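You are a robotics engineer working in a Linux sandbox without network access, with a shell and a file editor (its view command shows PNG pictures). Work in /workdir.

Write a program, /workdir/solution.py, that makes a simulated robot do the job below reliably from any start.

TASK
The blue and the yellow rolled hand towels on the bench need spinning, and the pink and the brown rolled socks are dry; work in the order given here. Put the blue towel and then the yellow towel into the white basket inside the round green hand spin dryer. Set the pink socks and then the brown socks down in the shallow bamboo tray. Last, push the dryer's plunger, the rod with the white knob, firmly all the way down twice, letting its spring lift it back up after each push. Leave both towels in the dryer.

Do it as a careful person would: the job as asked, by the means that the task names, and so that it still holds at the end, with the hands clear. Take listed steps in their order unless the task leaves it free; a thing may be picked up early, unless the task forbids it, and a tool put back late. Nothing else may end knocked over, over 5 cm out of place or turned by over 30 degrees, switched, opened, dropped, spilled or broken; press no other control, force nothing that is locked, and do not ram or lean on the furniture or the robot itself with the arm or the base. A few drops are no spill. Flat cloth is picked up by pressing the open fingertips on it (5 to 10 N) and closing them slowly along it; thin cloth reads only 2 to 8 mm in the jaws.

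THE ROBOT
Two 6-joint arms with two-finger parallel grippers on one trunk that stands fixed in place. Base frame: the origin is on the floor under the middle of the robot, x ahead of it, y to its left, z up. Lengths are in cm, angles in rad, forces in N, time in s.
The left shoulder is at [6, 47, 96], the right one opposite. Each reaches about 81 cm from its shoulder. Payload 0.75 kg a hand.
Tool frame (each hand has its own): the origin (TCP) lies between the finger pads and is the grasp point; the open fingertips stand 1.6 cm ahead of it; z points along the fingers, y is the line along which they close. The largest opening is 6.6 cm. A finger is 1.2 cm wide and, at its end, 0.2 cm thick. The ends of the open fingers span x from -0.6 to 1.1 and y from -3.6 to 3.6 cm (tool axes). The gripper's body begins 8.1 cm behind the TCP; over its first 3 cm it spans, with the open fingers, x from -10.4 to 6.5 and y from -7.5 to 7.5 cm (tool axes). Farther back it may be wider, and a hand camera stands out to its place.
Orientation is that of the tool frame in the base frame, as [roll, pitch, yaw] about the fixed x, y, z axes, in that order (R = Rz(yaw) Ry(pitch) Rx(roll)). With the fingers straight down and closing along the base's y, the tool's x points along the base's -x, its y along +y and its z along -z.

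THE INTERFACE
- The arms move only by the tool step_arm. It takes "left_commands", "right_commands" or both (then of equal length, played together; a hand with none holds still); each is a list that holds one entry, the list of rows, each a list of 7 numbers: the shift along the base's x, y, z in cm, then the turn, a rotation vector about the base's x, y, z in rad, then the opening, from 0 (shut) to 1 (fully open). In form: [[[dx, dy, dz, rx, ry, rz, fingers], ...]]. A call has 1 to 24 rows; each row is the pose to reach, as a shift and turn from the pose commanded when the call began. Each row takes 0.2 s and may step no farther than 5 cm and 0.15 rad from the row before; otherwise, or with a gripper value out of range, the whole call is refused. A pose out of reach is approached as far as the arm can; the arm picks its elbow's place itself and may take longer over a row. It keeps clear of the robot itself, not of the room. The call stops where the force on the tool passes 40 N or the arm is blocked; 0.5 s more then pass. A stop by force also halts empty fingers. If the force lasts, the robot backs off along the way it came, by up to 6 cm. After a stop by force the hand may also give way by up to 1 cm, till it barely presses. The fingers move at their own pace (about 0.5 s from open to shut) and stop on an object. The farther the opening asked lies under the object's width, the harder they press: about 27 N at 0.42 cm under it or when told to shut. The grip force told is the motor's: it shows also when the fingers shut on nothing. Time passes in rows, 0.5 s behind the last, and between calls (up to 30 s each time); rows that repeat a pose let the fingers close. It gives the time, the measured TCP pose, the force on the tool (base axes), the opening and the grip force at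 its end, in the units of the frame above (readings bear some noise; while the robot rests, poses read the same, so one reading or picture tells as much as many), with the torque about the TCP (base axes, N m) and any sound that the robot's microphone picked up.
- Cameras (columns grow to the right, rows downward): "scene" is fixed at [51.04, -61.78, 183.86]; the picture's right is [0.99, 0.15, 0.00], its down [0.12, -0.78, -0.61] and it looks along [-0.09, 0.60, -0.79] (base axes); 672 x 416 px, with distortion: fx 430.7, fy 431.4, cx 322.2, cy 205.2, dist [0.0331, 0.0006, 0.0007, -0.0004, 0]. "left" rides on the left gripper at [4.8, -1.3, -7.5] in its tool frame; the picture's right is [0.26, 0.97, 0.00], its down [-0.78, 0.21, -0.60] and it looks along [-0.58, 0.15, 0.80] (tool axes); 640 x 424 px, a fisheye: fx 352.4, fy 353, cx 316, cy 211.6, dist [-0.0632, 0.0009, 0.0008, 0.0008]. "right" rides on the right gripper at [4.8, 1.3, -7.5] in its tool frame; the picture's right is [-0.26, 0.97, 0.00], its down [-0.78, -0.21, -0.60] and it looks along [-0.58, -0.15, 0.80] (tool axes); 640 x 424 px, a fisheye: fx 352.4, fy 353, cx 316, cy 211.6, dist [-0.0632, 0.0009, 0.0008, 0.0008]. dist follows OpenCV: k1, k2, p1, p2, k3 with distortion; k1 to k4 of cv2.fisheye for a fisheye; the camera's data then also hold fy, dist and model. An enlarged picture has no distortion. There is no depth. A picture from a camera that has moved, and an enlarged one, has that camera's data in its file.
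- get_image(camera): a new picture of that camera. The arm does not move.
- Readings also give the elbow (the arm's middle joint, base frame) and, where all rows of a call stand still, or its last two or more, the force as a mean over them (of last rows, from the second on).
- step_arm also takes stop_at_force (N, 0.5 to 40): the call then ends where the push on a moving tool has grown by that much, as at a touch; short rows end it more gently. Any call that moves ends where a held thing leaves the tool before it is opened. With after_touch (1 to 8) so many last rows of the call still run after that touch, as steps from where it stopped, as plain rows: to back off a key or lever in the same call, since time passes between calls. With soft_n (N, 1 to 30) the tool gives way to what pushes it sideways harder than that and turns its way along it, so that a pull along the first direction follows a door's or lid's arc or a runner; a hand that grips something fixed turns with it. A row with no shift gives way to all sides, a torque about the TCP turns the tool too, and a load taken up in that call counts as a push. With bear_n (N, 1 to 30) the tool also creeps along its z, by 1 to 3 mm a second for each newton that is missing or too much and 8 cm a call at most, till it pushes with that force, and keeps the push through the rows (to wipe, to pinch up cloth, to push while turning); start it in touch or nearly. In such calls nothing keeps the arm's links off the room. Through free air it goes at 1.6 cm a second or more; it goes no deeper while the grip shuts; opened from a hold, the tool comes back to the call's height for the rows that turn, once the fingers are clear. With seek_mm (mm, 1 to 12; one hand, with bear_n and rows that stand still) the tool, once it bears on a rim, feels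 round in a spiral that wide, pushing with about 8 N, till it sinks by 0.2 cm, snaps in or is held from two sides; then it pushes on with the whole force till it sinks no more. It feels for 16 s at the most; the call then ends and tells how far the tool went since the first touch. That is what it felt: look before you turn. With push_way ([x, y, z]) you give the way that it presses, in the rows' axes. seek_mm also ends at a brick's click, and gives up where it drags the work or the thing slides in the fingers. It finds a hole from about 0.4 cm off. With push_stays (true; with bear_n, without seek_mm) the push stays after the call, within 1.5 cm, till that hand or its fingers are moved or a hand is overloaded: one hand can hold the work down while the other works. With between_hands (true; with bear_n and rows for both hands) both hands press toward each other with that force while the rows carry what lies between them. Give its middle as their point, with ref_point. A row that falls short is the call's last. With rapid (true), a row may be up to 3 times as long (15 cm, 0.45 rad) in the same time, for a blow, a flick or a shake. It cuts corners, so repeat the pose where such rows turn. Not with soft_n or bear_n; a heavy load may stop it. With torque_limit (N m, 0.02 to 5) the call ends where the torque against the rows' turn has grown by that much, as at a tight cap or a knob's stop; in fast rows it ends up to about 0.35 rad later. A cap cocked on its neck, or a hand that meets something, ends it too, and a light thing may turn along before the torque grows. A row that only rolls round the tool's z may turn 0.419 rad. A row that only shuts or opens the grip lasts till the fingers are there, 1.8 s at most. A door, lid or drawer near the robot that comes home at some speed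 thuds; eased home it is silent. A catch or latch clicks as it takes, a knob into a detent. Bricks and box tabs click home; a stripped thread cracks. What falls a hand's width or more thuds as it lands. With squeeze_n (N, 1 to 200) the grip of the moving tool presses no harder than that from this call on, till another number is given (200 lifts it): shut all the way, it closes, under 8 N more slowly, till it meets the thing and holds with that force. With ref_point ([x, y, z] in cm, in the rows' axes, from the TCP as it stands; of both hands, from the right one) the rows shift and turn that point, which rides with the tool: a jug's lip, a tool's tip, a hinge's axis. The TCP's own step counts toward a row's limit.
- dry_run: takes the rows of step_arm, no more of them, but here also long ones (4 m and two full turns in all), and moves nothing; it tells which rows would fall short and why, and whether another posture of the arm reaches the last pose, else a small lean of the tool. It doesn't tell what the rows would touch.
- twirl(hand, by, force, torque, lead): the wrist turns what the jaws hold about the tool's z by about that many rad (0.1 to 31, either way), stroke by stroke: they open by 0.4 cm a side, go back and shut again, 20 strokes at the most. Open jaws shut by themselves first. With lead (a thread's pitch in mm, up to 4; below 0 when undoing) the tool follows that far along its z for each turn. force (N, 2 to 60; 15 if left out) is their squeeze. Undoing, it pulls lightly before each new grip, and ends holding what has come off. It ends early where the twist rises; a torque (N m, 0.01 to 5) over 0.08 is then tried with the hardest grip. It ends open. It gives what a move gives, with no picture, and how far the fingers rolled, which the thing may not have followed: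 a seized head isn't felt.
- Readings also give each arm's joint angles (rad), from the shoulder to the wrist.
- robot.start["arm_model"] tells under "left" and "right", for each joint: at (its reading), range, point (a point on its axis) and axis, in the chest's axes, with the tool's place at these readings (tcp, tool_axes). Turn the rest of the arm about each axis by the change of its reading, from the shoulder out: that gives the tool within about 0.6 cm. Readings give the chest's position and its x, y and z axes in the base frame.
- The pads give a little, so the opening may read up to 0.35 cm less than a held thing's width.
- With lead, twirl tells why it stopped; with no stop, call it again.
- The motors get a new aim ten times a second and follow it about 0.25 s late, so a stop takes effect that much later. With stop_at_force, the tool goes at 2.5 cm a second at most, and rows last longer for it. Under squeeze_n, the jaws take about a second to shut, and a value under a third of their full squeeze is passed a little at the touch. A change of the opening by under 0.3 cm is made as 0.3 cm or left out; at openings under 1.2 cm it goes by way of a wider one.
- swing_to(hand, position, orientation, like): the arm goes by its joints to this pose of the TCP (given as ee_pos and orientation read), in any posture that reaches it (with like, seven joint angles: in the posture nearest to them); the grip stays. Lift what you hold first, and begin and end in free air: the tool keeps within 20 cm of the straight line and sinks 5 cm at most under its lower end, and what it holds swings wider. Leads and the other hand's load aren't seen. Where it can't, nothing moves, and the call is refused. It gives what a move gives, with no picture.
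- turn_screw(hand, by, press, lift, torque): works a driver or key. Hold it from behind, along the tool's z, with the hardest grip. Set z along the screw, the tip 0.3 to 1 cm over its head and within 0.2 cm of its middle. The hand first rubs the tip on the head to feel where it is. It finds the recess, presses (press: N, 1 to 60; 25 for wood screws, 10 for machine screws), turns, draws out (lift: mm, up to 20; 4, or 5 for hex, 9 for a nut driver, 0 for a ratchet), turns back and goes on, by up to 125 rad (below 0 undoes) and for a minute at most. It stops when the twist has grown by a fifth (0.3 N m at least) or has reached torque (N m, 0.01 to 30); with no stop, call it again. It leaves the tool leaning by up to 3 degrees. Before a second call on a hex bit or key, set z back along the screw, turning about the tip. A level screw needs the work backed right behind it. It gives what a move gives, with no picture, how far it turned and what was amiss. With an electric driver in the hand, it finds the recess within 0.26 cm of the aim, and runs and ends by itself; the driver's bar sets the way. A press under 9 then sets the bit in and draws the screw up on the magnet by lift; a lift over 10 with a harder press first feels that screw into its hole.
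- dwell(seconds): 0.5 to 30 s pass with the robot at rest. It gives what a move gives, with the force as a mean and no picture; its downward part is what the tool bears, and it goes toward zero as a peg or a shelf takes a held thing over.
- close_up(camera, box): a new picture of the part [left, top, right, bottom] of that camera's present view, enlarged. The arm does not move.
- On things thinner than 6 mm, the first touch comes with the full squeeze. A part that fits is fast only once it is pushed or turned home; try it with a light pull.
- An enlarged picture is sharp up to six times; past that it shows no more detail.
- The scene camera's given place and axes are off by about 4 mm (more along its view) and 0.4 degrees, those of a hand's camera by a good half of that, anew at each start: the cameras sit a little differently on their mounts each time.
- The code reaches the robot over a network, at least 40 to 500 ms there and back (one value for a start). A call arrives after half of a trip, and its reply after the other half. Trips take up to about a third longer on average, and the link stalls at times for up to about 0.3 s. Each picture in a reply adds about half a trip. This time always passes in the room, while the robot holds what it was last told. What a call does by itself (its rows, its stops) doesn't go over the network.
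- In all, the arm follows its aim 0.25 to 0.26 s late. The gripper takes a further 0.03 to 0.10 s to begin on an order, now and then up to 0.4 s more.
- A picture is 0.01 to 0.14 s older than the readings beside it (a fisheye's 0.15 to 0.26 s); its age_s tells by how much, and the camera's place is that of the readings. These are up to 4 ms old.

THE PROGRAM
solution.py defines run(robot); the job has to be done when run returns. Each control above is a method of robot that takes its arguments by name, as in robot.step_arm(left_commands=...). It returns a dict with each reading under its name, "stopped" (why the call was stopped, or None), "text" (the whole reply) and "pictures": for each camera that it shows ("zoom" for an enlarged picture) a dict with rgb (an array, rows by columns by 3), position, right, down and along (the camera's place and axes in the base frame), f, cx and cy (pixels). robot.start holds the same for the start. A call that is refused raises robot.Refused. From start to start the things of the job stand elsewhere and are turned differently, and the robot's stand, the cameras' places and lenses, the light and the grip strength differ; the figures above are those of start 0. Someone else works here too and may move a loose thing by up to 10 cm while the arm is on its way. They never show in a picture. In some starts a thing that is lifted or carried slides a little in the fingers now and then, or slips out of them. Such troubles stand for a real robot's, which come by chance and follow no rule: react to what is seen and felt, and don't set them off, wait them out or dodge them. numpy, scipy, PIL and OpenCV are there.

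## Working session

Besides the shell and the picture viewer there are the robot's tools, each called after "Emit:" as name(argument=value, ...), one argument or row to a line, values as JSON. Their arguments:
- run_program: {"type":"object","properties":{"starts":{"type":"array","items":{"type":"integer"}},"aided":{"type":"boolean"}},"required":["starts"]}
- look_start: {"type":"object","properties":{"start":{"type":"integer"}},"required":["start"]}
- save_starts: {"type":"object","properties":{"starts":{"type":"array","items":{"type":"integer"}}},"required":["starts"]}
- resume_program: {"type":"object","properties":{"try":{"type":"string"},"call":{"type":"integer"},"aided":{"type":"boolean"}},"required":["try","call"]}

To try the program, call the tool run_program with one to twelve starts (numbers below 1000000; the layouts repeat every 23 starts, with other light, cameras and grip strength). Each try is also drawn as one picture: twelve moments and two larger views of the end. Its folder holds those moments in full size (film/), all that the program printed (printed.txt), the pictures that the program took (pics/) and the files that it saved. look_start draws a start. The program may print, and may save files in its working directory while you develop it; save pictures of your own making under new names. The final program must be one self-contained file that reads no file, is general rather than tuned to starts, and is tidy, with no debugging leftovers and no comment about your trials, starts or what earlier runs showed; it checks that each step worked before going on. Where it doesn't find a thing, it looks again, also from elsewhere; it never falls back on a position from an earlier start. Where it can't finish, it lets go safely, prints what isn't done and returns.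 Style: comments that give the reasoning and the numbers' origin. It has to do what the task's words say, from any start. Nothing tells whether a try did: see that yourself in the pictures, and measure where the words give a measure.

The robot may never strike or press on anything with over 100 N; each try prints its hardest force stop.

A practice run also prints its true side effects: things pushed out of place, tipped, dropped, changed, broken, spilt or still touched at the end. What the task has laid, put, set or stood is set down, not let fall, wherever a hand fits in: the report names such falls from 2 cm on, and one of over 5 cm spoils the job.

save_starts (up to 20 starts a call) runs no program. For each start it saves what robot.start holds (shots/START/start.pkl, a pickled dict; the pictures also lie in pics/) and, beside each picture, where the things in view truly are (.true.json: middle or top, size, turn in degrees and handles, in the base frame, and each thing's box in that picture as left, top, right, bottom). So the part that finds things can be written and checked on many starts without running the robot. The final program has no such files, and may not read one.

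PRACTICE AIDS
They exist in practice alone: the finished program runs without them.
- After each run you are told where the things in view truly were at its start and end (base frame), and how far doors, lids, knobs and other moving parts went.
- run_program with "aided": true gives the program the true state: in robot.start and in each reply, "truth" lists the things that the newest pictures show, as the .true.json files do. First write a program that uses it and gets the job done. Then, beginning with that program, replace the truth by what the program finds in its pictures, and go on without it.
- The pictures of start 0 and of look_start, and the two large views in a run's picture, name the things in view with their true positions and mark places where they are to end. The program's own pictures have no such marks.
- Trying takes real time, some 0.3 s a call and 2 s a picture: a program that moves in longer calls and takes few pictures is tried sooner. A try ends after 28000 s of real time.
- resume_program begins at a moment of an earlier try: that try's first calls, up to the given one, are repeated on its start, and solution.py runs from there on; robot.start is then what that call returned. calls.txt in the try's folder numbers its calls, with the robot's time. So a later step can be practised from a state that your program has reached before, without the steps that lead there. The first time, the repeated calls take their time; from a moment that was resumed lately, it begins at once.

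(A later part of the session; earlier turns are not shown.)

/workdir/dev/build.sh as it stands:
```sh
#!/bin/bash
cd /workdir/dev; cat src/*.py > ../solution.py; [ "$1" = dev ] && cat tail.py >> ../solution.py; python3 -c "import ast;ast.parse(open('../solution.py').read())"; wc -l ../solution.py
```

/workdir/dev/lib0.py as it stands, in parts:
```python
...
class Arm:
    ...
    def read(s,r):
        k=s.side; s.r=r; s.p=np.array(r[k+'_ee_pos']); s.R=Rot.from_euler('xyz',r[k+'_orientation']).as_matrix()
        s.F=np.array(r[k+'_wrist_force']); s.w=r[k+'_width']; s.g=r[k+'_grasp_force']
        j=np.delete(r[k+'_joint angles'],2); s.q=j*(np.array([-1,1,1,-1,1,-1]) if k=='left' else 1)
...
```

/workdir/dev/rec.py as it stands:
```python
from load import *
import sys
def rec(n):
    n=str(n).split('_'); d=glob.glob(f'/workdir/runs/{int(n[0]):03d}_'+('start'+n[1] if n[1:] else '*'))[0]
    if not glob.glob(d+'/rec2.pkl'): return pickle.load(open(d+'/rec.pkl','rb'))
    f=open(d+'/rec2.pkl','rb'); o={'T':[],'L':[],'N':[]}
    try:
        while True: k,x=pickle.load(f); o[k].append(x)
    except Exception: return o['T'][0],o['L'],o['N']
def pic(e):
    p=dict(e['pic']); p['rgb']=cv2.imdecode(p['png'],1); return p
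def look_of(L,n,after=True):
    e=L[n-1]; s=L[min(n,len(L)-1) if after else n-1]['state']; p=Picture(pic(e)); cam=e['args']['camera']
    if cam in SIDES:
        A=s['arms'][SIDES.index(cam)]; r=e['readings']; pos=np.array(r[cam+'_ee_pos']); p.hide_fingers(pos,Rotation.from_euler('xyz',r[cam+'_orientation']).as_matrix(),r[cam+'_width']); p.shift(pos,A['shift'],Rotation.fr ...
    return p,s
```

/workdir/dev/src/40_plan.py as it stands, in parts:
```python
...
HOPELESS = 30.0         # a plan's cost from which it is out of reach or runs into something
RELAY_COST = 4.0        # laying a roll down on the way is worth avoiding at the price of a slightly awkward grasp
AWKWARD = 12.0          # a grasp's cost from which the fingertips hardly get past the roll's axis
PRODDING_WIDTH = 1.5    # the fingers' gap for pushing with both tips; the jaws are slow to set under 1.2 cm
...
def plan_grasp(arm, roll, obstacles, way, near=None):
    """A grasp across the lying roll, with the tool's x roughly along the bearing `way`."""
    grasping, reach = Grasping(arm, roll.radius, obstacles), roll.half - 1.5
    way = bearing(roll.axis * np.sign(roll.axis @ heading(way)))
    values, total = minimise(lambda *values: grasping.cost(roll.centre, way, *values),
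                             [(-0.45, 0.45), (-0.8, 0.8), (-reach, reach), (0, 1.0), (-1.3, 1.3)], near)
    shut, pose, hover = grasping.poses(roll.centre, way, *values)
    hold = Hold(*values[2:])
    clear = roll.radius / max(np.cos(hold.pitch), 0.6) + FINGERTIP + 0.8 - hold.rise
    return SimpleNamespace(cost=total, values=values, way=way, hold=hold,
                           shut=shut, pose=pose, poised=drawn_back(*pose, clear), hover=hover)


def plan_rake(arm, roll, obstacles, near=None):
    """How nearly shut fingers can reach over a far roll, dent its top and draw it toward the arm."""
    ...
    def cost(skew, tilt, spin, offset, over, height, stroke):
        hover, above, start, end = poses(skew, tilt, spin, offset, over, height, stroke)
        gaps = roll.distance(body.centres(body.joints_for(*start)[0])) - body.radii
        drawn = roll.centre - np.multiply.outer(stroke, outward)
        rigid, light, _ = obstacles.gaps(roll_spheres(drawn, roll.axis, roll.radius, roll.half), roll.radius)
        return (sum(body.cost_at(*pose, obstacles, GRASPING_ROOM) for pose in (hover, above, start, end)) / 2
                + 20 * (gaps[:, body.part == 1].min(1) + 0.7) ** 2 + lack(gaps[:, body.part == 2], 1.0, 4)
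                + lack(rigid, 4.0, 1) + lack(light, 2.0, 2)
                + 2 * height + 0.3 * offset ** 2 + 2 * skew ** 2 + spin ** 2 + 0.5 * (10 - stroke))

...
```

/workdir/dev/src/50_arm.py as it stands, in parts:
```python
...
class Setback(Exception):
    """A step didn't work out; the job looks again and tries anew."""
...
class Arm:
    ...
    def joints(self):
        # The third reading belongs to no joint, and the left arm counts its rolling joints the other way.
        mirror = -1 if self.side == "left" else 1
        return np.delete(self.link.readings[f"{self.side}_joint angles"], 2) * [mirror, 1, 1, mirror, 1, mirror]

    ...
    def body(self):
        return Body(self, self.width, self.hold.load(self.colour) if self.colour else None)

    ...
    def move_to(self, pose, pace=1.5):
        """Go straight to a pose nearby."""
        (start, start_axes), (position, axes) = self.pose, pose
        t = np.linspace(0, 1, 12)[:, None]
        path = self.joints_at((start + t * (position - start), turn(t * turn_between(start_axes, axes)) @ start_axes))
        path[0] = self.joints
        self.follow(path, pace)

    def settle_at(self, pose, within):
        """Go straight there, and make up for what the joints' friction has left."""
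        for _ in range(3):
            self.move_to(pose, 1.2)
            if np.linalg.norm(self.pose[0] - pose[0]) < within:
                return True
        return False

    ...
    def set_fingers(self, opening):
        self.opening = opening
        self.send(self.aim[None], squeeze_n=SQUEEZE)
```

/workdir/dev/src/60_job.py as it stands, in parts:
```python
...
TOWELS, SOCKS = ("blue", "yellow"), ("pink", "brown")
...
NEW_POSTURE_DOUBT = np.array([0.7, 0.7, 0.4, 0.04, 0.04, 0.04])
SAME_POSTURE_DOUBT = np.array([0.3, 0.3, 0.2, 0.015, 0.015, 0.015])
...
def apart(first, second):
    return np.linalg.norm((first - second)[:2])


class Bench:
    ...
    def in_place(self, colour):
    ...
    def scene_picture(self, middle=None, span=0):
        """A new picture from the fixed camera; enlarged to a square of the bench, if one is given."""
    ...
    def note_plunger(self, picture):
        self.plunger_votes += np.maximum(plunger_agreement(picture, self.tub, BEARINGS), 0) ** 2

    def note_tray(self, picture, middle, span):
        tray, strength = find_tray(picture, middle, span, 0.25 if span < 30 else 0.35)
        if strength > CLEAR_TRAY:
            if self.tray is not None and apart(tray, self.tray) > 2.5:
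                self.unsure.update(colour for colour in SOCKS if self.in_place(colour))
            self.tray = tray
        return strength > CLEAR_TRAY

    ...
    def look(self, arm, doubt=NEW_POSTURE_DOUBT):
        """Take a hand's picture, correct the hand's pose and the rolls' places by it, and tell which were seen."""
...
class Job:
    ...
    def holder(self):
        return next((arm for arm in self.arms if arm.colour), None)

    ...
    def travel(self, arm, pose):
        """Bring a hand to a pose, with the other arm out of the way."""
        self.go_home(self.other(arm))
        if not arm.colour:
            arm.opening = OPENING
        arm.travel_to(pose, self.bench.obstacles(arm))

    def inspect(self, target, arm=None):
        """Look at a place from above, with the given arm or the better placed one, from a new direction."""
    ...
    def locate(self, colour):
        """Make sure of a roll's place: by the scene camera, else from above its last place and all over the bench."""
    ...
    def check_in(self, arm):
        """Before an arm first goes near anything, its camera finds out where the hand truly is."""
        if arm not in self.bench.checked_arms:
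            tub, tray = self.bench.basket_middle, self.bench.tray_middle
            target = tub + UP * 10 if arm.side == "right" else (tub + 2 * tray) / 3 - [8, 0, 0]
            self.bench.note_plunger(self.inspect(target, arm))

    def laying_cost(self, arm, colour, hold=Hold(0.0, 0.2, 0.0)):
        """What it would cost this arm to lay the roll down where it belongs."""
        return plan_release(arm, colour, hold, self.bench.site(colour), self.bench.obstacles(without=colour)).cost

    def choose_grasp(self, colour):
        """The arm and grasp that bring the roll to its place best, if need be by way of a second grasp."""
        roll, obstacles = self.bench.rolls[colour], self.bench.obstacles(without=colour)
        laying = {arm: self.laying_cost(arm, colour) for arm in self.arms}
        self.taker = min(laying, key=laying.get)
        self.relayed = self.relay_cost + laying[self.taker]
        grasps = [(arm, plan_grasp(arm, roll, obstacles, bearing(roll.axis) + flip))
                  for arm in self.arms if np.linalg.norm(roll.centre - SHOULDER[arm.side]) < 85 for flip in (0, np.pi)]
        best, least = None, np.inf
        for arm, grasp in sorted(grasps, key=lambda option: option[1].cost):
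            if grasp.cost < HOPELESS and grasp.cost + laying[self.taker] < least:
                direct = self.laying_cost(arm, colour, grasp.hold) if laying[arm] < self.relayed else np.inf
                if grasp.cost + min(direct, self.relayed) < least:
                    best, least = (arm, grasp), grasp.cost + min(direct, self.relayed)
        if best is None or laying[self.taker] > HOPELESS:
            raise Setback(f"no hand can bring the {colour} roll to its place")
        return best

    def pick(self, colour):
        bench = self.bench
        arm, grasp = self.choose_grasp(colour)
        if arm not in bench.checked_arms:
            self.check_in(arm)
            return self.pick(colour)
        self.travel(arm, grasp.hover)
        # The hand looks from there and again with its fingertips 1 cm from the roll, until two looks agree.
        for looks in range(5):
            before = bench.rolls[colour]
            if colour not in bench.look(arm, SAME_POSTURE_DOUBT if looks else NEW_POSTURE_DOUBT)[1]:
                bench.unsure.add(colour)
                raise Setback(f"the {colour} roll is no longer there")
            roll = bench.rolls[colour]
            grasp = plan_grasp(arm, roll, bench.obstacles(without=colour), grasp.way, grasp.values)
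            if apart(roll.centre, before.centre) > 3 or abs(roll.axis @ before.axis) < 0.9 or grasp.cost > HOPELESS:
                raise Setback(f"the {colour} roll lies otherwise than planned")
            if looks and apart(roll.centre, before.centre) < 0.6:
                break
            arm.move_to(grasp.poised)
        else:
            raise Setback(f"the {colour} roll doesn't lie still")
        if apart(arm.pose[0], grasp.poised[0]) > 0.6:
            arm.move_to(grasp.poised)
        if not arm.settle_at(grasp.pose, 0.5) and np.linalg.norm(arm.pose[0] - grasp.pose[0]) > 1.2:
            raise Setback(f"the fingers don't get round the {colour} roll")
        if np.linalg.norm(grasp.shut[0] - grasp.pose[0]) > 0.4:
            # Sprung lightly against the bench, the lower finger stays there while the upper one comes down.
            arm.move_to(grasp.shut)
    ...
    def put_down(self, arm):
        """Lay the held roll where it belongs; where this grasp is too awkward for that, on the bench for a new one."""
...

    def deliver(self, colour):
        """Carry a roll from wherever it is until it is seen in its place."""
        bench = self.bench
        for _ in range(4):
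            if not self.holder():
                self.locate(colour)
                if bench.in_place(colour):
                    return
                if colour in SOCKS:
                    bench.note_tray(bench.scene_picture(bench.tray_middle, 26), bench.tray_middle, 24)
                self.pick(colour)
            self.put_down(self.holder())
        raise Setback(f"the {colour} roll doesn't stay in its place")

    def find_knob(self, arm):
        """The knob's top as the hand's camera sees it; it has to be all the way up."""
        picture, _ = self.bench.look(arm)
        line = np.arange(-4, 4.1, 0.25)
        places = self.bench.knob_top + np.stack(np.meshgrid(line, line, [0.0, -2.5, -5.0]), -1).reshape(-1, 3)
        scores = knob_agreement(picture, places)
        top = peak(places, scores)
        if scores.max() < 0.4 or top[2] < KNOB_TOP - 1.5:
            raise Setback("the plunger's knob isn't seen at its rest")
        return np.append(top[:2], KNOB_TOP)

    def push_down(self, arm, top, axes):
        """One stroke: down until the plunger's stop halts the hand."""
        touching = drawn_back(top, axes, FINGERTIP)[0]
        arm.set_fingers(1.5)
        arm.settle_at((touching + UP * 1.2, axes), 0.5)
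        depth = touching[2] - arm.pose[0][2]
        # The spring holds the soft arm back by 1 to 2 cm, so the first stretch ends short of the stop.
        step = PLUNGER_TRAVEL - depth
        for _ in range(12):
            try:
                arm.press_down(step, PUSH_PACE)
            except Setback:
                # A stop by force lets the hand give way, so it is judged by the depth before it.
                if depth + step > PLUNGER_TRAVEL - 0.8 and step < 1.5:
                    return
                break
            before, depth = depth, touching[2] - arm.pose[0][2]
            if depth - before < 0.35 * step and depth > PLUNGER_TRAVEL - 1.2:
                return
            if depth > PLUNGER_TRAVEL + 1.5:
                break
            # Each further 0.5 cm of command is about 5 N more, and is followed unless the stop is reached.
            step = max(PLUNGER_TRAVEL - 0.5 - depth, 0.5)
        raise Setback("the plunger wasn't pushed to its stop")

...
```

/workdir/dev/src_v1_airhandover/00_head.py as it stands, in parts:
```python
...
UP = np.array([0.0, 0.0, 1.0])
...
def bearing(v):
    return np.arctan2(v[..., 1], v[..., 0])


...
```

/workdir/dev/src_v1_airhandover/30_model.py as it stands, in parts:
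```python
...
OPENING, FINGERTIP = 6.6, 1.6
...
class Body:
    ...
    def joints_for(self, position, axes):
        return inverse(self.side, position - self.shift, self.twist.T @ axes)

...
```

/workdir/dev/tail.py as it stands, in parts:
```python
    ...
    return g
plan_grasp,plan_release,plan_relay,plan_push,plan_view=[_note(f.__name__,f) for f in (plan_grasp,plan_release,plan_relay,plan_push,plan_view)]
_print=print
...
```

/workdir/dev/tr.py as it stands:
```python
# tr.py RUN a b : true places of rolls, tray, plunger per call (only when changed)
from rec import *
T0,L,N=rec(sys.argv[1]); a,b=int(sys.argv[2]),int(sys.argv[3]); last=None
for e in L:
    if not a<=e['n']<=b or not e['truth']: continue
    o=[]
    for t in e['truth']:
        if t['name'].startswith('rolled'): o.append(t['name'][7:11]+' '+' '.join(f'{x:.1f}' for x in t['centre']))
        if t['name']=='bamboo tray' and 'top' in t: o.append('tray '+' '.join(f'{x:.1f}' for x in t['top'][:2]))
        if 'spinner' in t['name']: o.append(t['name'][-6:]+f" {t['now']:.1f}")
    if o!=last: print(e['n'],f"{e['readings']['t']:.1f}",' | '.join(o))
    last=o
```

```bash
cd /workdir/dev; python3 - <<'E'
p='src/40_plan.py'; s=open(p).read()
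s=s.replace("+ 2 * height + 0.3 * offset ** 2 + 2 * skew ** 2 + spin ** 2 + 0.5 * (10 - stroke))","+ 2 * height + np.maximum(3 - over, 0) + 0.3 * offset ** 2 + 2 * skew ** 2 + spin ** 2 + 0.5 * (10 - stroke))")
s=s.replace("AWKWARD = 12.0 ","AWKWARD = 7.0  ")
open(p,'w').write(s)
p='src/60_job.py'; s=open(p).read()
a=s.index("    def choose_grasp"); b=s.index("        # The hand looks from there and again")
s=s[:a]+'''    def choose_grasp(self, colour):
        """The arm and grasp that bring the roll to its place best, if need be by way of a second grasp."""
        roll, obstacles = self.bench.rolls[colour], self.bench.obstacles(without=colour)
        laying = {arm: self.laying_cost(arm, colour) for arm in self.arms}
        self.taker = min(laying, key=laying.get)
        if laying[self.taker] > HOPELESS:
            raise Setback(f"no hand reaches the {colour} roll's place")
        self.relayed = self.relay_cost + laying[self.taker]
        grasps = [(arm, plan_grasp(arm, roll, obstacles, bearing(roll.axis) + flip))
                  for arm in self.arms for flip in (0, np.pi)]
        grasps.sort(key=lambda option: option[1].cost)
        best, least = grasps[0], np.inf
        for arm, grasp in grasps:
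            # Of two like grasps, the one that needs less turning of the wrist is quicker.
            total = grasp.cost + 0.1 * abs(arm.body().joints_for(*grasp.pose)[0][5] - arm.joints[5])
            if grasp.cost < HOPELESS and total + laying[self.taker] < least:
                direct = self.laying_cost(arm, colour, grasp.hold) if laying[arm] < self.relayed else np.inf
                if total + min(direct, self.relayed) < least:
                    best, least = (arm, grasp), total + min(direct, self.relayed)
        return best

    def look_again(self, arm, colour, doubt):
        """Measure a roll that the hand is about to touch; gives how far it is from where it was thought to be."""
        before = self.bench.rolls[colour]
        if colour not in self.bench.look(arm, doubt)[1]:
            self.bench.unsure.add(colour)
            raise Setback(f"the {colour} roll is no longer there")
        roll = self.bench.rolls[colour]
        if apart(roll.centre, before.centre) > 3 or abs(roll.axis @ before.axis) < 0.9:
            raise Setback(f"the {colour} roll lies otherwise than planned")
        return apart(roll.centre, before.centre)

    def rake(self, colour):
        """Draw a roll nearer that is too far off for a sure grasp; tell whether there was a way."""
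        bench = self.bench
        arm, plan = min(((arm, plan_rake(arm, bench.rolls[colour], bench.obstacles(without=colour))) for arm in self.arms),
                        key=lambda option: option[1].cost)
        if plan.cost > HOPELESS:
            return False
        self.check_in(arm)
        self.travel(arm, plan.hover)
        for doubt in (NEW_POSTURE_DOUBT, SAME_POSTURE_DOUBT):
            self.look_again(arm, colour, doubt)
        plan = plan_rake(arm, bench.rolls[colour], bench.obstacles(without=colour), plan.values)
        arm.opening = PRODDING_WIDTH
        bench.unsure.add(colour)
        arm.settle_at(plan.above, 0.7)
        arm.settle_at(plan.start, 0.5)
        arm.move_to(plan.end, 1.0)
        arm.move_to((plan.end[0] + UP * 6, plan.end[1]))
        return True

    def pick(self, colour, arm, grasp):
        bench = self.bench
        self.travel(arm, grasp.hover)
'''+s[b:]
a=s.index("            before = bench.rolls[colour]\n            if colour not in bench.look"); b=s.index("                break\n            arm.move_to(grasp.poised)")
s=s[:a]+'''            error = self.look_again(arm, colour, SAME_POSTURE_DOUBT if looks else NEW_POSTURE_DOUBT)
            grasp = plan_grasp(arm, bench.rolls[colour], bench.obstacles(without=colour), grasp.way, grasp.values)
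            if grasp.cost > HOPELESS:
                raise Setback(f"the {colour} roll has no room for the fingers")
            if looks and error < 0.6:
'''+s[b:]
a=s.index("    def deliver"); b=s.index("    def find_knob")
s=s[:a]+'''    def deliver(self, colour):
        """Carry a roll from wherever it is until it is seen in its place."""
        bench = self.bench
        for rounds in range(8):
            if not self.holder():
                self.locate(colour)
                if bench.in_place(colour):
                    return
                if colour in SOCKS:
                    bench.note_tray(bench.scene_picture(bench.tray_middle, 26), bench.tray_middle, 24)
                arm, grasp = self.choose_grasp(colour)
                if grasp.cost > AWKWARD and rounds < 4 and self.rake(colour):
                    continue
                if grasp.cost > HOPELESS:
                    raise Setback(f"no hand gets round the {colour} roll")
                if self.check_in(arm):
                    arm, grasp = self.choose_grasp(colour)
                self.pick(colour, arm, grasp)
            self.put_down(self.holder())
        raise Setback(f"the {colour} roll doesn't stay in its place")

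'''+s[b:]
s=s.replace('''        """Before an arm first goes near anything, its camera finds out where the hand truly is."""
        if arm not in self.bench.checked_arms:
            tub, tray = self.bench.basket_middle, self.bench.tray_middle
            target = tub + UP * 10 if arm.side == "right" else (tub + 2 * tray) / 3 - [8, 0, 0]
            self.bench.note_plunger(self.inspect(target, arm))
''','''        """Before an arm first goes near anything, its camera finds out where the hand truly is. Tells if it just did."""
        if arm in self.bench.checked_arms:
            return False
        tub, tray = self.bench.basket_middle, self.bench.tray_middle
        target = tub + UP * 10 if arm.side == "right" else (tub + 2 * tray) / 3 - [8, 0, 0]
        self.bench.note_plunger(self.inspect(target, arm))
        return True
''')
s=s.replace("arm.set_fingers(1.5)","arm.set_fingers(PRODDING_WIDTH)")
open(p,'w').write(s)
p='tail.py'; s=open(p).read()
s=s.replace("plan_grasp,plan_release,plan_relay,plan_push,plan_view=","plan_rake,plan_grasp,plan_release,plan_relay,plan_push,plan_view=").replace("in (plan_grasp,","in (plan_rake,plan_grasp,")
open(p,'w').write(s)
E
cat r.py; ./build.sh dev
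```

```text
from rec import *
T0,L,N=rec(sys.argv[1]); a,b=(int(sys.argv[2]),int(sys.argv[3])) if len(sys.argv)>2 else (0,9999)
f=lambda v,d=1:' '.join(f'{x:.{d}f}' for x in v)
for k,e in enumerate(L):
    if not a<=e['n']<=b: continue
    r=e['readings']; s=e.get('state'); o=f"{e['n']} {r['t']:.0f}s {'/'.join(e['stack'][-3:])}"
    nx=L[min(k+1,len(L)-1)]['state']
    if e['control']=='step_arm':
        sd='left' if 'left_commands' in e['args'] else 'right'; i=SIDES.index(sd)
        o+=f" {sd[0]}x{e['args'][sd+'_commands']} at {f(s['arms'][i]['pose'][0])} w{r[sd+'_width']:.1f} F {f(r[sd+'_wrist_force'],0)}"+(' STOP' if e['stopped'] else '')
    elif e['args'].get('camera') in SIDES:
        i=SIDES.index(e['args']['camera']); A=nx['arms'][i]
        o+=f" {e['args']['camera'][0]} shift {f(A['shift'])} twist {f(np.degrees(Rotation.from_matrix(A['twist']).as_rotvec()))}"
    if e['control']!='step_arm':
        for c,(p,ax) in nx['rolls'].items():
            if c not in s['rolls'] or np.linalg.norm(p-s['rolls'][c][0])>.05 : o+=f" {c[:2]}({f(p[:2])})"
        if nx['unsure']!=s['unsure']: o+=' unsure='+','.join(c[:2] for c in nx['unsure'])
        if nx['tray'] is not None and (s['tray'] is None or (nx['tray']!=s['tray']).any()): o+=f" tray({f(nx['tray'],2)})"
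        if nx['tub'] is not None and (s['tub'] is None or (nx['tub']!=s['tub']).any()): o+=f" tub({f(nx['tub'][:2])})"
    print(o)
    for n,name,v in N:
        if n==e['n'] and len(sys.argv)>4: print('     ',name,f"c{v['cost']:.1f}",f(v['values'],2) if 'values' in v else '', 'pos '+f(v['pose'][0]) if 'pose' in v else '')
1598 ../solution.py
```

Emit:
run_program(
  starts=[20],
  aided=true,
)

```text
start 20: the program ran to its end; ended at 250 s after 123 calls; force stops 0; side effects: none; picture: runs/012_start20/film.png
truly, at the start (base frame, cm): rolled hand towel middle [40.0, -13.0, 87.1], turned -90.0 degrees; hand spin dryer middle [43.4, -41.0, 95.0], turned 91.0 degrees; rolled hand towel middle [68.7, -14.6, 87.1], turned -2.0 degrees; rolled sock pair middle [37.7, -1.6, 87.7], turned 70.0 degrees; bamboo tray top [57.0, 10.0, 85.4], turned -90.0 degrees; rolled sock pair middle [44.8, 22.5, 87.7], turned -173.0 degrees; spinner plunger middle [43.2, -25.8, 105.5], slid to -0.0 (shut 0.0, open 7.0); hand spinner basket middle [43.4, -42.3, 94.7], turned to -0.0 degrees (shut 0.0, open 360.0)
truly, at the end (base frame, cm): rolled hand towel middle [42.4, -36.8, 92.1]; hand spin dryer middle [43.4, -41.0, 95.0], turned 91.0 degrees; rolled hand towel middle [39.8, -46.1, 92.1]; rolled sock pair middle [58.6, 5.6, 88.3]; bamboo tray top [57.0, 10.0, 85.4], turned -90.0 degrees; rolled sock pair middle [57.0, 12.8, 88.3]; spinner plunger middle [43.1, -25.8, 105.5], slid to -0.0 (shut 0.0, open 7.0); hand spinner basket middle [43.4, -42.3, 94.7], turned to 34029.0 degrees (shut 0.0, open 360.0)
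truly, parts that move: spinner plunger slides from 0 (shut) to 70 (open) mm: -0 at the start, -0 to 70 on the way, -0 at the end; hand spinner basket turns from 0 (shut) to 360 (open) degrees: -0 at the start, -0.8 to 34029 on the way, 34029 at the end; ultrasonic cleaner start button slides from 0 (shut) to 3 (open) mm: -0 at the start, -0 to -0 on the way, -0 at the end; hot towel cabinet switch turns from -10 (shut) to 10 (open) degrees: -10 at the start, -10 to -10 on the way, -10 at the end; hot towel cabinet door turns from 0 (shut) to 100 (open) degrees: 0 at the start, 0 to 0 on the way, 0 at the end; ultrasonic cleaner lid turns from 0 (shut) to 105 (open) degrees: -0 at the start, -0 to -0 on the way, -0 at the end
[123] Done.
```

```bash
cd /workdir/dev; python3 r.py 12_20 22 66 p | grep -v plan_release | cut -c1-170; python3 tr.py 12_20 24 50 | cut -c1-70
```

```text
22 50s inspect/look/hand_picture r shift -0.9 0.1 0.2 twist -1.7 -1.1 1.0 bl(46.0 -43.0) unsure=
23 50s locate/glance/scene_picture
24 50s locate/glance/scene_picture
      plan_grasp c323.5 0.33 -0.73 4.75 1.00 -0.98 pos 68.1 -10.6 88.5
      plan_grasp c325.2 0.34 0.80 -4.75 1.00 0.89 pos 68.0 -10.6 88.5
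      plan_grasp c28.0 0.45 -0.80 -2.48 0.98 -0.69 pos 67.9 -17.8 88.5
      plan_grasp c22.2 0.45 0.80 1.92 1.00 0.67 pos 67.9 -17.3 88.5
      plan_rake c384.6 -0.61 1.30 -0.44 3.50 1.00 1.00 9.98 
      plan_rake c8.9 -0.26 1.24 0.23 1.28 1.53 2.02 8.43 
25 61s travel/travel_to/travel rx18 at 59.0 -11.1 92.8 w6.5 F 1 3 5
26 61s look_again/look/hand_picture r shift -1.0 -0.1 -0.1 twist -1.4 0.0 0.6 ye(68.1 -15.2)
27 61s look_again/look/hand_picture r shift -1.1 -0.1 -0.1 twist -1.5 0.0 0.7 ye(68.1 -15.3) unsure=ye
      plan_rake c9.1 -0.24 1.23 0.13 1.11 1.42 1.93 8.82 
28 66s rake/settle_at/move_to rx9 at 68.0 -13.9 92.5 w1.5 F -24 -19 2
29 67s rake/settle_at/move_to rx3 at 68.4 -13.6 90.2 w1.5 F -7 -4 6
30 69s rake/settle_at/move_to rx4 at 68.0 -13.9 89.6 w1.5 F 24 22 -3
31 71s deliver/rake/move_to rx9 at 59.2 -13.5 88.8 w1.5 F 17 16 -9
32 73s deliver/rake/move_to rx5 at 59.1 -13.5 95.4 w1.5 F -1 -1 -8
33 73s locate/glance/scene_picture ye(62.3 -14.7) unsure=
      plan_grasp c203.7 0.14 -0.80 4.75 1.00 -0.89 pos 62.5 -9.9 88.5
      plan_grasp c200.0 0.14 0.80 -4.75 1.00 0.90 pos 62.5 -9.9 88.5
      plan_grasp c7.4 0.29 -0.66 -0.66 0.99 -0.51 pos 62.4 -15.3 88.5
      plan_grasp c6.0 0.17 0.71 0.33 0.95 0.42 pos 62.4 -15.0 88.4
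34 79s travel/travel_to/travel rx17 at 56.1 -11.6 95.3 w6.6 F -20 -23 -4
35 79s look_again/look/hand_picture r shift -0.9 -0.1 -0.2 twist -0.7 0.3 0.6 ye(62.2 -14.7)
      plan_grasp c5.7 0.16 0.71 0.17 0.95 0.41 pos 62.3 -14.9 88.4
36 82s deliver/pick/move_to rx5 at 60.0 -13.8 91.3 w6.6 F -21 -20 1
37 82s look_again/look/hand_picture r shift -0.9 -0.1 -0.1 twist -0.7 0.2 0.6 ye(62.4 -14.7)
      plan_grasp c6.0 0.17 0.71 -0.01 0.97 0.40 pos 62.5 -14.6 88.5
38 84s pick/settle_at/move_to rx4 at 62.6 -14.4 88.3 w6.6 F 2 5 6
39 85s deliver/pick/move_to rx2 at 61.8 -14.8 88.2 w6.5 F 26 23 -1
40 89s deliver/pick/set_fingers rx1 at 61.6 -14.8 88.1 w1.1 F 12 11 -2
41 91s deliver/pick/move_to rx6 at 56.0 -11.4 94.7 w0.9 F 10 10 -6
42 96s travel/travel_to/travel rx15 at 40.2 -44.4 110.0 w0.8 F 19 1 6
43 96s put_down/glance/scene_picture
44 96s put_down/look/hand_picture r shift -1.1 -0.3 0.2 twist -1.2 -0.3 1.0 bl(46.2 -42.8)
45 102s lay_down/travel_to/travel rx11 at 40.6 -44.4 97.5 w0.8 F 2 -2 5
46 103s lay_down/settle_at/move_to rx4 at 40.5 -44.2 93.7 w0.8 F 3 -1 10
47 106s put_down/lay_down/set_fingers rx1 at 40.4 -44.2 93.6 w5.2 F 5 -0 1
48 107s put_down/lay_down/move_to rx4 at 40.3 -44.4 97.4 w5.2 F 0 0 -9
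49 111s put_down/travel_to/travel rx7 at 39.8 -44.3 110.2 w5.2 F -8 1 -9
      plan_view c0.1  pos 43.5 -42.9 115.3
50 113s travel/travel_to/travel rx5 at 43.7 -42.8 115.1 w6.6 F 2 0 -6
51 113s inspect/look/hand_picture r shift -1.1 -0.2 0.4 twist -1.2 0.2 0.6 ye(40.9 -44.0) unsure=
52 113s locate/glance/scene_picture
53 113s locate/glance/scene_picture
54 113s _run_code/deliver/scene_picture tray(56.60 9.40 1.57)
      plan_grasp c0.0 0.00 -0.04 -0.04 0.20 0.13 pos 36.4 -2.3 87.9
      plan_grasp c0.0 0.00 0.04 0.02 0.20 -0.13 pos 36.4 -2.4 88.0
      plan_grasp c0.0 -0.00 0.00 -0.01 0.20 0.00 pos 36.4 -2.4 88.0
      plan_grasp c0.0 0.00 -0.00 0.01 0.20 0.00 pos 36.4 -2.4 88.0
      plan_view c1.7  pos 38.1 3.7 108.8
55 123s travel/go_home/travel rx15 at 28.9 -47.0 116.3 w6.6 F 12 1 8
56 127s travel/travel_to/travel lx14 at 38.2 3.8 108.8 w6.6 F -16 17 -8
57 127s inspect/look/hand_picture l shift -0.8 -0.1 -0.4 twist -1.5 1.8 2.3 pi(36.6 -2.2)
      plan_grasp c0.0 -0.00 -0.04 -0.04 0.19 0.15 pos 36.5 -2.2 87.9
      plan_grasp c0.0 0.00 0.04 0.05 0.20 -0.14 pos 36.5 -2.2 87.9
      plan_grasp c0.0 -0.00 0.01 0.00 0.20 -0.00 pos 36.6 -2.2 87.9
      plan_grasp c0.0 -0.00 -0.01 -0.01 0.20 -0.00 pos 36.6 -2.2 87.9
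58 132s travel/travel_to/travel lx7 at 35.7 -1.5 96.1 w6.6 F -12 23 -5
59 132s look_again/look/hand_picture l shift -0.5 -0.3 -0.5 twist -0.1 0.4 2.1 pi(36.5 -1.7) br(44.0 22.0)
      plan_grasp c0.0 0.00 0.03 0.03 0.20 -0.12 pos 36.5 -1.7 87.9
60 134s deliver/pick/move_to lx3 at 35.9 -1.3 92.7 w6.6 F 2 -5 6
61 134s look_again/look/hand_picture l shift -0.5 -0.2 -0.5 twist -0.0 0.3 2.1 pi(36.8 -1.9) br(43.9 21.9)
      plan_grasp c0.0 0.00 0.03 0.04 0.20 -0.13 pos 36.8 -1.8 87.9
62 137s pick/settle_at/move_to lx5 at 36.7 -1.9 87.9 w6.6 F -1 1 5
63 140s deliver/pick/set_fingers lx1 at 36.9 -1.8 87.4 w2.6 F 5 -10 6
64 142s deliver/pick/move_to lx6 at 35.8 -1.1 95.9 w2.1 F 0 0 -8
65 144s travel/travel_to/travel lx7 at 56.1 5.9 97.4 w2.1 F -19 15 -4
66 144s put_down/glance/scene_picture tray(56.60 9.65 1.57)
24 49.8 hand 47.4 -42.3 92.1 | hand 68.7 -14.6 87.1 | sock 37.7 -1.6 8
30 68.6 hand 47.4 -42.3 92.1 | hand 68.5 -14.6 87.0 | sock 37.7 -1.6 8
31 71.2 hand 47.4 -42.3 92.1 | hand 63.7 -14.4 87.3 | sock 37.7 -1.6 8
32 72.9 hand 47.4 -42.3 92.1 | hand 63.2 -14.4 87.2 | sock 37.7 -1.6 8
39 85.3 hand 47.4 -42.3 92.1 | hand 62.5 -14.4 87.2 | sock 37.7 -1.6 8
40 89.2 hand 47.4 -42.3 92.1 | hand 63.5 -14.5 87.2 | sock 37.7 -1.6 8
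41 91.2 hand 47.4 -42.3 92.1 | hand 57.7 -10.9 93.4 | sock 37.7 -1.6 8
42 96.2 hand 47.4 -42.3 92.1 | hand 40.4 -43.7 108.6 | sock 37.7 -1.6 
44 96.2 hand 47.4 -42.3 92.1 | hand 40.4 -43.8 108.5 | sock 37.7 -1.6 
45 101.9 hand 47.4 -42.3 92.1 | hand 40.9 -44.0 95.3 | sock 37.7 -1.6 
46 103.4 hand 47.4 -42.2 92.1 | hand 40.8 -43.9 92.0 | sock 37.7 -1.6 
47 105.6 hand 47.4 -42.1 92.1 | hand 41.7 -43.7 92.1 | sock 37.7 -1.6 
48 107.1 hand 47.4 -42.1 92.1 | hand 42.0 -43.6 92.1 | sock 37.7 -1.6 
49 111.0 hand 47.4 -42.1 92.1 | hand 41.9 -43.6 92.1 | sock 37.7 -1.6 
```

View /workdir/runs/012_start20/film.png

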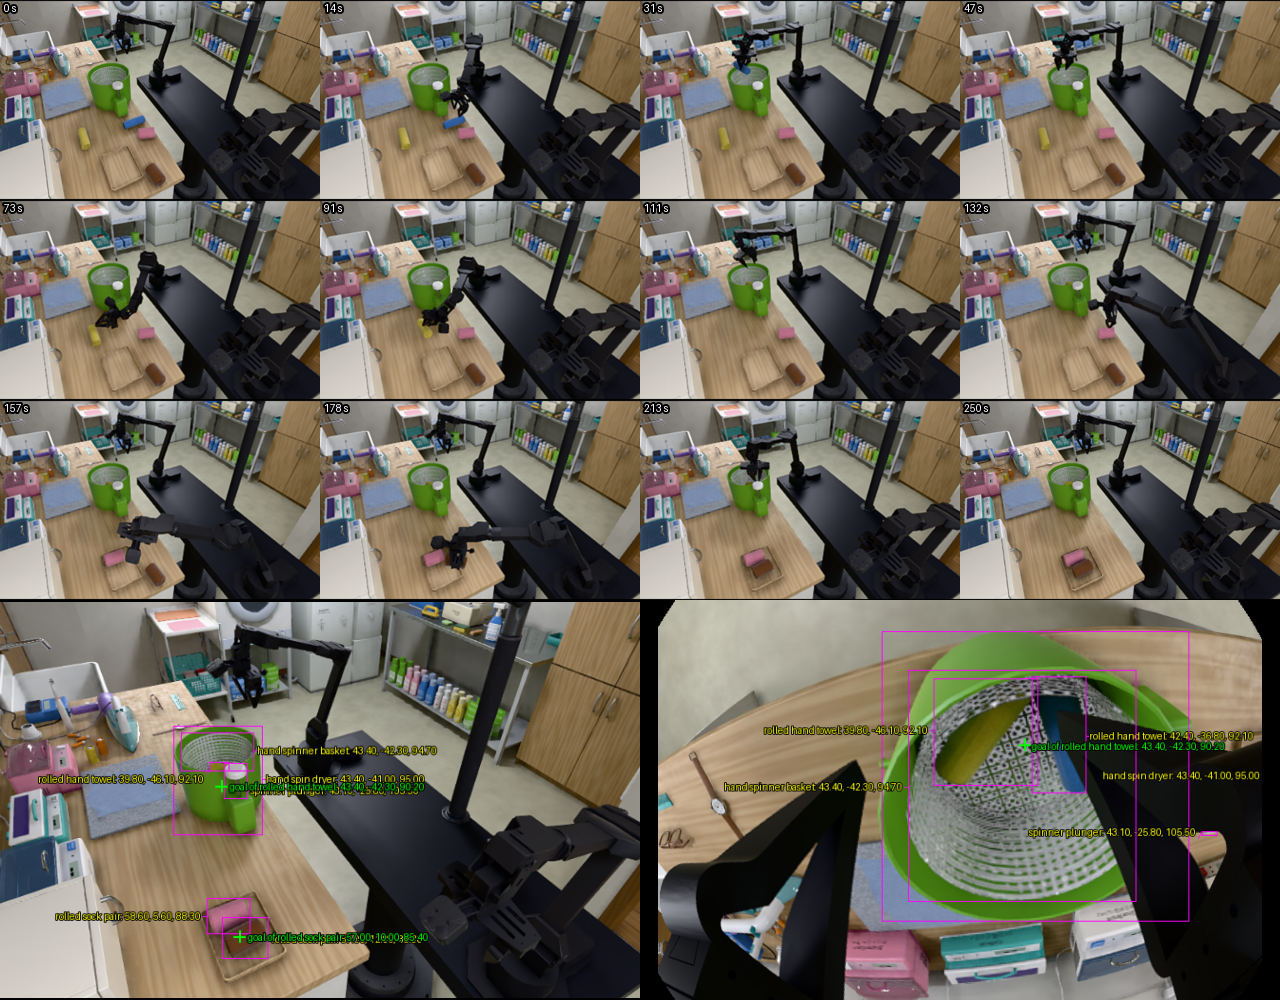

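```bash
cd /workdir/dev; python3 - <<'E'
p='src/60_job.py'; s=open(p).read()
s=s.replace("if grasp.cost > AWKWARD and rounds < 4 and self.rake(colour):","if grasp.shallow and rounds < 4 and self.rake(colour):")
open(p,'w').write(s)
p='src/40_plan.py'; s=open(p).read()
s=s.replace('''AWKWARD = 7.0           # a grasp's cost from which the fingertips hardly get past the roll's axis
''','')
s=s.replace('''    return SimpleNamespace(cost=total, values=values, way=way, hold=hold,
''','''    # Fingertips that hardly get past the roll's axis squeeze it out.
    shallow = FINGERTIP - hold.rise < 0.75 or total > 8
    return SimpleNamespace(cost=total, values=values, way=way, hold=hold, shallow=shallow,
''')
open(p,'w').write(s)
E
grep -n AWKWARD src/*; ./build.sh dev
```

```text
1599 ../solution.py
```

Emit:
run_program(
  starts=[0,10,11,13,16,17],
  aided=true,
)

```text
start 0: the program ran to its end; ended at 354 s after 174 calls; force stops 1, the hardest at 40 N; side effects: none; picture: runs/013_start0/film.png
truly, at the start (base frame, cm): rolled hand towel middle [43.8, 12.2, 87.1], turned 3.0 degrees; hand spin dryer middle [55.5, -16.3, 95.0], turned -90.0 degrees; rolled hand towel middle [59.7, 10.9, 87.1], turned -126.0 degrees; rolled sock pair middle [53.3, 22.9, 87.7], turned -75.0 degrees; bamboo tray top [67.0, 30.0, 85.4], turned -90.0 degrees; rolled sock pair middle [52.7, 31.5, 87.7], turned -88.0 degrees; spinner plunger middle [55.5, -31.5, 105.5], slid to -0.0 (shut 0.0, open 7.0)
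truly, at the end (base frame, cm): rolled hand towel middle [56.2, -20.2, 92.1]; hand spin dryer middle [55.5, -16.3, 95.0], turned -90.0 degrees; rolled hand towel middle [56.0, -9.7, 92.1]; rolled sock pair middle [66.4, 25.3, 88.3]; rolled sock pair middle [67.3, 32.5, 88.3]; spinner plunger middle [55.5, -31.5, 105.5], slid to -0.0 (shut 0.0, open 7.0)
truly, parts that move: spinner plunger slides from 0 (shut) to 70 (open) mm: -0 at the start, -0 to 70 on the way, -0 at the end; hand spinner basket turns from 0 (shut) to 360 (open) degrees: -0 at the start, -1.4 to 33614 on the way, 33614 at the end; ultrasonic cleaner start button slides from 0 (shut) to 3 (open) mm: -0 at the start, -0 to -0 on the way, -0 at the end; hot towel cabinet switch turns from -10 (shut) to 10 (open) degrees: -10 at the start, -10 to -10 on the way, -10 at the end; hot towel cabinet door turns from 0 (shut) to 100 (open) degrees: 0 at the start, 0 to 0 on the way, 0 at the end
[47] deliver yellow: the yellow roll is no longer there
[57] deliver yellow: the yellow roll is no longer there
[67] deliver yellow: the yellow roll is no longer there
[77] deliver yellow: the yellow roll is no longer there
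[117] deliver pink: stopped in row 4 (left hand): the force on the tool passed its limit at 40 N (the readings are from after the stop); the commanded pose is now the measured 
[174] Done.

start 10: the program ran to its end; ended at 271 s after 145 calls; force stops 0; side effects: none; picture: runs/013_start10/film.png
truly, at the start (base frame, cm): rolled hand towel middle [49.5, 2.5, 87.1], turned 25.0 degrees; hand spin dryer middle [52.7, -29.2, 95.0], turned 87.0 degrees; rolled hand towel middle [61.6, 1.5, 87.1], turned -145.0 degrees; rolled sock pair middle [53.3, 18.4, 87.7], turned 178.0 degrees; bamboo tray top [67.0, 20.0, 85.4], turned -90.0 degrees; rolled sock pair middle [51.4, 34.8, 87.7], turned -97.0 degrees; spinner plunger middle [53.3, -14.0, 105.5], slid to -0.0 (shut 0.0, open 7.0); hand spinner basket middle [52.6, -30.5, 94.7], turned to -0.0 degrees (shut 0.0, open 360.0)
truly, at the end (base frame, cm): rolled hand towel middle [47.1, -30.7, 92.1]; hand spin dryer middle [52.7, -29.2, 95.0], turned 87.0 degrees; rolled hand towel middle [58.1, -30.4, 92.1]; rolled sock pair middle [69.3, 23.7, 88.3]; bamboo tray top [67.0, 20.0, 85.4], turned -90.0 degrees; rolled sock pair middle [67.9, 15.8, 88.3]; spinner plunger middle [53.4, -14.0, 105.5], slid to -0.0 (shut 0.0, open 7.0); hand spinner basket middle [52.6, -30.5, 94.7], turned to 34838.6 degrees (shut 0.0, open 360.0)
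truly, parts that move: spinner plunger slides from 0 (shut) to 70 (open) mm: -0 at the start, -0 to 70 on the way, -0 at the end; hand spinner basket turns from 0 (shut) to 360 (open) degrees: -0 at the start, -0 to 34838.6 on the way, 34838.6 at the end; hot towel cabinet switch turns from -10 (shut) to 10 (open) degrees: -10 at the start, -10 to -10 on the way, -10 at the end; ultrasonic cleaner start button slides from 0 (shut) to 3 (open) mm: -0 at the start, -0 to -0 on the way, -0 at the end; hot towel cabinet door turns from 0 (shut) to 100 (open) degrees: 0 at the start, 0 to 0 on the way, 0 at the end
[92] deliver brown: the brown roll is no longer there
[145] Done.

start 11: the program ran to its end; ended at 266 s after 128 calls; force stops 0; side effects: none; picture: runs/013_start11/film.png
truly, at the start (base frame, cm): rolled hand towel middle [42.2, 16.7, 87.1], turned 83.0 degrees; hand spin dryer middle [45.5, -6.3, 95.0], turned -90.0 degrees; rolled hand towel middle [69.7, 21.2, 87.1], turned -16.0 degrees; rolled sock pair middle [39.0, 31.6, 87.7], turned 140.0 degrees; bamboo tray top [57.0, 40.0, 85.4], turned -90.0 degrees; rolled sock pair middle [36.9, 43.2, 87.7], turned 116.0 degrees; spinner plunger middle [45.5, -21.5, 105.5], slid to -0.0 (shut 0.0, open 7.0); wristwatch middle [45.0, -65.0, 85.5], turned 0.0 degrees; bamboo tray middle [57.0, 40.0, 85.9], turned -90.0 degrees
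truly, at the end (base frame, cm): rolled hand towel middle [50.0, -7.5, 92.1]; hand spin dryer middle [45.5, -6.3, 95.0], turned -90.0 degrees; rolled hand towel middle [41.2, -2.0, 92.1]; rolled sock pair middle [57.5, 44.7, 88.3]; bamboo tray top [57.0, 40.0, 85.4], turned -90.0 degrees; rolled sock pair middle [57.9, 37.1, 88.3]; spinner plunger middle [45.5, -21.5, 105.5], slid to -0.0 (shut 0.0, open 7.0); wristwatch middle [45.0, -65.0, 85.5], turned 0.0 degrees; bamboo tray middle [57.0, 40.0, 85.9], turned -90.0 degrees
truly, parts that move: spinner plunger slides from 0 (shut) to 70 (open) mm: -0 at the start, -0 to 70 on the way, -0 at the end; hand spinner basket turns from 0 (shut) to 360 (open) degrees: -0 at the start, -4.9 to 32580.2 on the way, 32580.2 at the end; hot towel cabinet door turns from 0 (shut) to 100 (open) degrees: 0 at the start, 0 to 0 on the way, 0 at the end; hot towel cabinet switch turns from -10 (shut) to 10 (open) degrees: -10 at the start, -10 to -10 on the way, -10 at the end; ultrasonic cleaner start button slides from 0 (shut) to 3 (open) mm: -0 at the start, -0 to -0 on the way, -0 at the end; ultrasonic cleaner lid turns from 0 (shut) to 105 (open) degrees: -0 at the start, -0 to -0 on the way, -0 at the end
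[128] Done.

start 13: the program ran to its end; ended at 351 s after 143 calls; force stops 2, the hardest at 40 N; side effects: none; picture: runs/013_start13/film.png
truly, at the start (base frame, cm): rolled hand towel middle [44.5, 16.2, 87.1], turned 59.0 degrees; hand spin dryer middle [40.5, -11.3, 95.0], turned -90.0 degrees; rolled hand towel middle [63.1, 15.9, 87.1], turned -145.0 degrees; rolled sock pair middle [30.4, 32.3, 87.7], turned 3.0 degrees; bamboo tray top [52.0, 35.0, 85.4], turned -90.0 degrees; rolled sock pair middle [32.6, 45.6, 87.7], turned -157.0 degrees; spinner plunger middle [40.5, -26.5, 105.5], slid to -0.0 (shut 0.0, open 7.0); wristwatch middle [40.0, -70.0, 85.5], turned 0.0 degrees; bamboo tray middle [52.0, 35.0, 85.9], turned -90.0 degrees; hand spinner basket middle [40.5, -10.0, 94.7], turned to -0.0 degrees (shut 0.0, open 360.0)
truly, at the end (base frame, cm): rolled hand towel middle [37.6, -5.4, 92.1]; hand spin dryer middle [40.5, -11.3, 95.0], turned -90.0 degrees; rolled hand towel middle [39.8, -15.3, 92.1]; rolled sock pair middle [53.4, 37.1, 88.3]; bamboo tray top [52.0, 35.0, 85.4], turned -90.0 degrees; rolled sock pair middle [52.3, 30.4, 88.3]; spinner plunger middle [40.5, -26.5, 105.5], slid to -0.0 (shut 0.0, open 7.0); wristwatch middle [40.0, -70.0, 85.5], turned 0.0 degrees; bamboo tray middle [52.0, 35.0, 85.9], turned -90.0 degrees; hand spinner basket middle [40.5, -10.0, 94.7], turned to 34884.2 degrees (shut 0.0, open 360.0)
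truly, parts that move: spinner plunger slides from 0 (shut) to 70 (open) mm: -0 at the start, -0 to 69 on the way, -0 at the end; hand spinner basket turns from 0 (shut) to 360 (open) degrees: -0 at the start, -0 to 34884.2 on the way, 34884.2 at the end; hot towel cabinet door turns from 0 (shut) to 100 (open) degrees: 0 at the start, 0 to 0 on the way, 0 at the end; hot towel cabinet switch turns from -10 (shut) to 10 (open) degrees: -10 at the start, -10 to -10 on the way, -10 at the end; ultrasonic cleaner start button slides from 0 (shut) to 3 (open) mm: -0 at the start, -0 to -0 on the way, -0 at the end; ultrasonic cleaner lid turns from 0 (shut) to 105 (open) degrees: -0 at the start, -0 to -0 on the way, -0 at the end
[143] Done.

start 16: the program ran to its end; ended at 276 s after 135 calls; force stops 1, the hardest at 40 N; side effects: none; picture: runs/013_start16/film.png
truly, at the start (base frame, cm): rolled hand towel middle [44.2, 11.7, 87.1], turned -3.0 degrees; hand spin dryer middle [55.5, -16.3, 95.0], turned -90.0 degrees; rolled hand towel middle [62.5, 11.0, 87.1], turned -88.0 degrees; rolled sock pair middle [51.5, 28.7, 87.7], turned 66.0 degrees; bamboo tray top [67.0, 30.0, 85.4], turned -90.0 degrees; rolled sock pair middle [47.0, 39.5, 87.7], turned -172.0 degrees; spinner plunger middle [55.5, -31.5, 105.5], slid to -0.0 (shut 0.0, open 7.0)
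truly, at the end (base frame, cm): rolled hand towel middle [50.8, -17.6, 92.1]; hand spin dryer middle [55.5, -16.3, 95.0], turned -90.0 degrees; rolled sock pair middle [67.3, 33.5, 88.3]; bamboo tray top [67.0, 30.0, 85.4], turned -90.0 degrees; rolled sock pair middle [67.5, 25.4, 88.3]; spinner plunger middle [55.5, -31.5, 105.5], slid to -0.0 (shut 0.0, open 7.0)
truly, parts that move: spinner plunger slides from 0 (shut) to 70 (open) mm: -0 at the start, -0 to 70 on the way, -0 at the end; hand spinner basket turns from 0 (shut) to 360 (open) degrees: -0 at the start, -12.6 to 34142.7 on the way, 34142.7 at the end; ultrasonic cleaner start button slides from 0 (shut) to 3 (open) mm: -0 at the start, -0 to -0 on the way, -0 at the end; hot towel cabinet switch turns from -10 (shut) to 10 (open) degrees: -10 at the start, -10 to -10 on the way, -10 at the end; hot towel cabinet door turns from 0 (shut) to 100 (open) degrees: 0 at the start, 0 to 0 on the way, 0 at the end
[135] Done.

start 17: the program ran to its end; ended at 377 s after 168 calls; force stops 0; side effects: none; picture: runs/013_start17/film.png
truly, at the start (base frame, cm): rolled hand towel middle [55.4, 16.7, 87.1], turned -81.0 degrees; hand spin dryer middle [52.8, -14.7, 95.0], turned -86.0 degrees; rolled hand towel middle [71.7, 24.8, 87.1], turned 107.0 degrees; rolled sock pair middle [57.4, 25.3, 87.7], turned -86.0 degrees; bamboo tray top [67.0, 40.0, 85.4], turned -90.0 degrees; rolled sock pair middle [48.0, 42.1, 87.7], turned 136.0 degrees; spinner plunger middle [54.0, -29.8, 105.5], slid to -0.0 (shut 0.0, open 7.0); wristwatch middle [55.0, -65.0, 85.5], turned 0.0 degrees
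truly, at the end (base frame, cm): rolled hand towel middle [54.5, -8.2, 92.1]; hand spin dryer middle [52.8, -14.7, 95.0], turned -85.0 degrees; rolled hand towel middle [46.9, -13.7, 92.1]; rolled sock pair middle [68.2, 35.2, 88.3]; bamboo tray top [67.0, 40.0, 85.4], turned -90.0 degrees; rolled sock pair middle [67.4, 43.4, 88.3]; spinner plunger middle [54.0, -29.9, 105.5], slid to -0.0 (shut 0.0, open 7.0); wristwatch middle [55.0, -65.0, 85.5], turned 0.0 degrees
truly, parts that move: spinner plunger slides from 0 (shut) to 70 (open) mm: -0 at the start, -0 to 70 on the way, -0 at the end; hand spinner basket turns from 0 (shut) to 360 (open) degrees: -0 at the start, -3.4 to 34588.2 on the way, 34588.2 at the end; hot towel cabinet switch turns from -10 (shut) to 10 (open) degrees: -10 at the start, -10 to -10 on the way, -10 at the end; hot towel cabinet door turns from 0 (shut) to 100 (open) degrees: 0 at the start, 0 to 0 on the way, 0 at the end; ultrasonic cleaner start button slides from 0 (shut) to 3 (open) mm: -0 at the start, -0 to -0 on the way, -0 at the end; ultrasonic cleaner lid turns from 0 (shut) to 105 (open) degrees: -0 at the start, -0 to -0 on the way, -0 at the end
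[27] deliver blue: the blue roll is no longer there
[62] deliver yellow: the yellow roll is no longer there
[168] Done.
```

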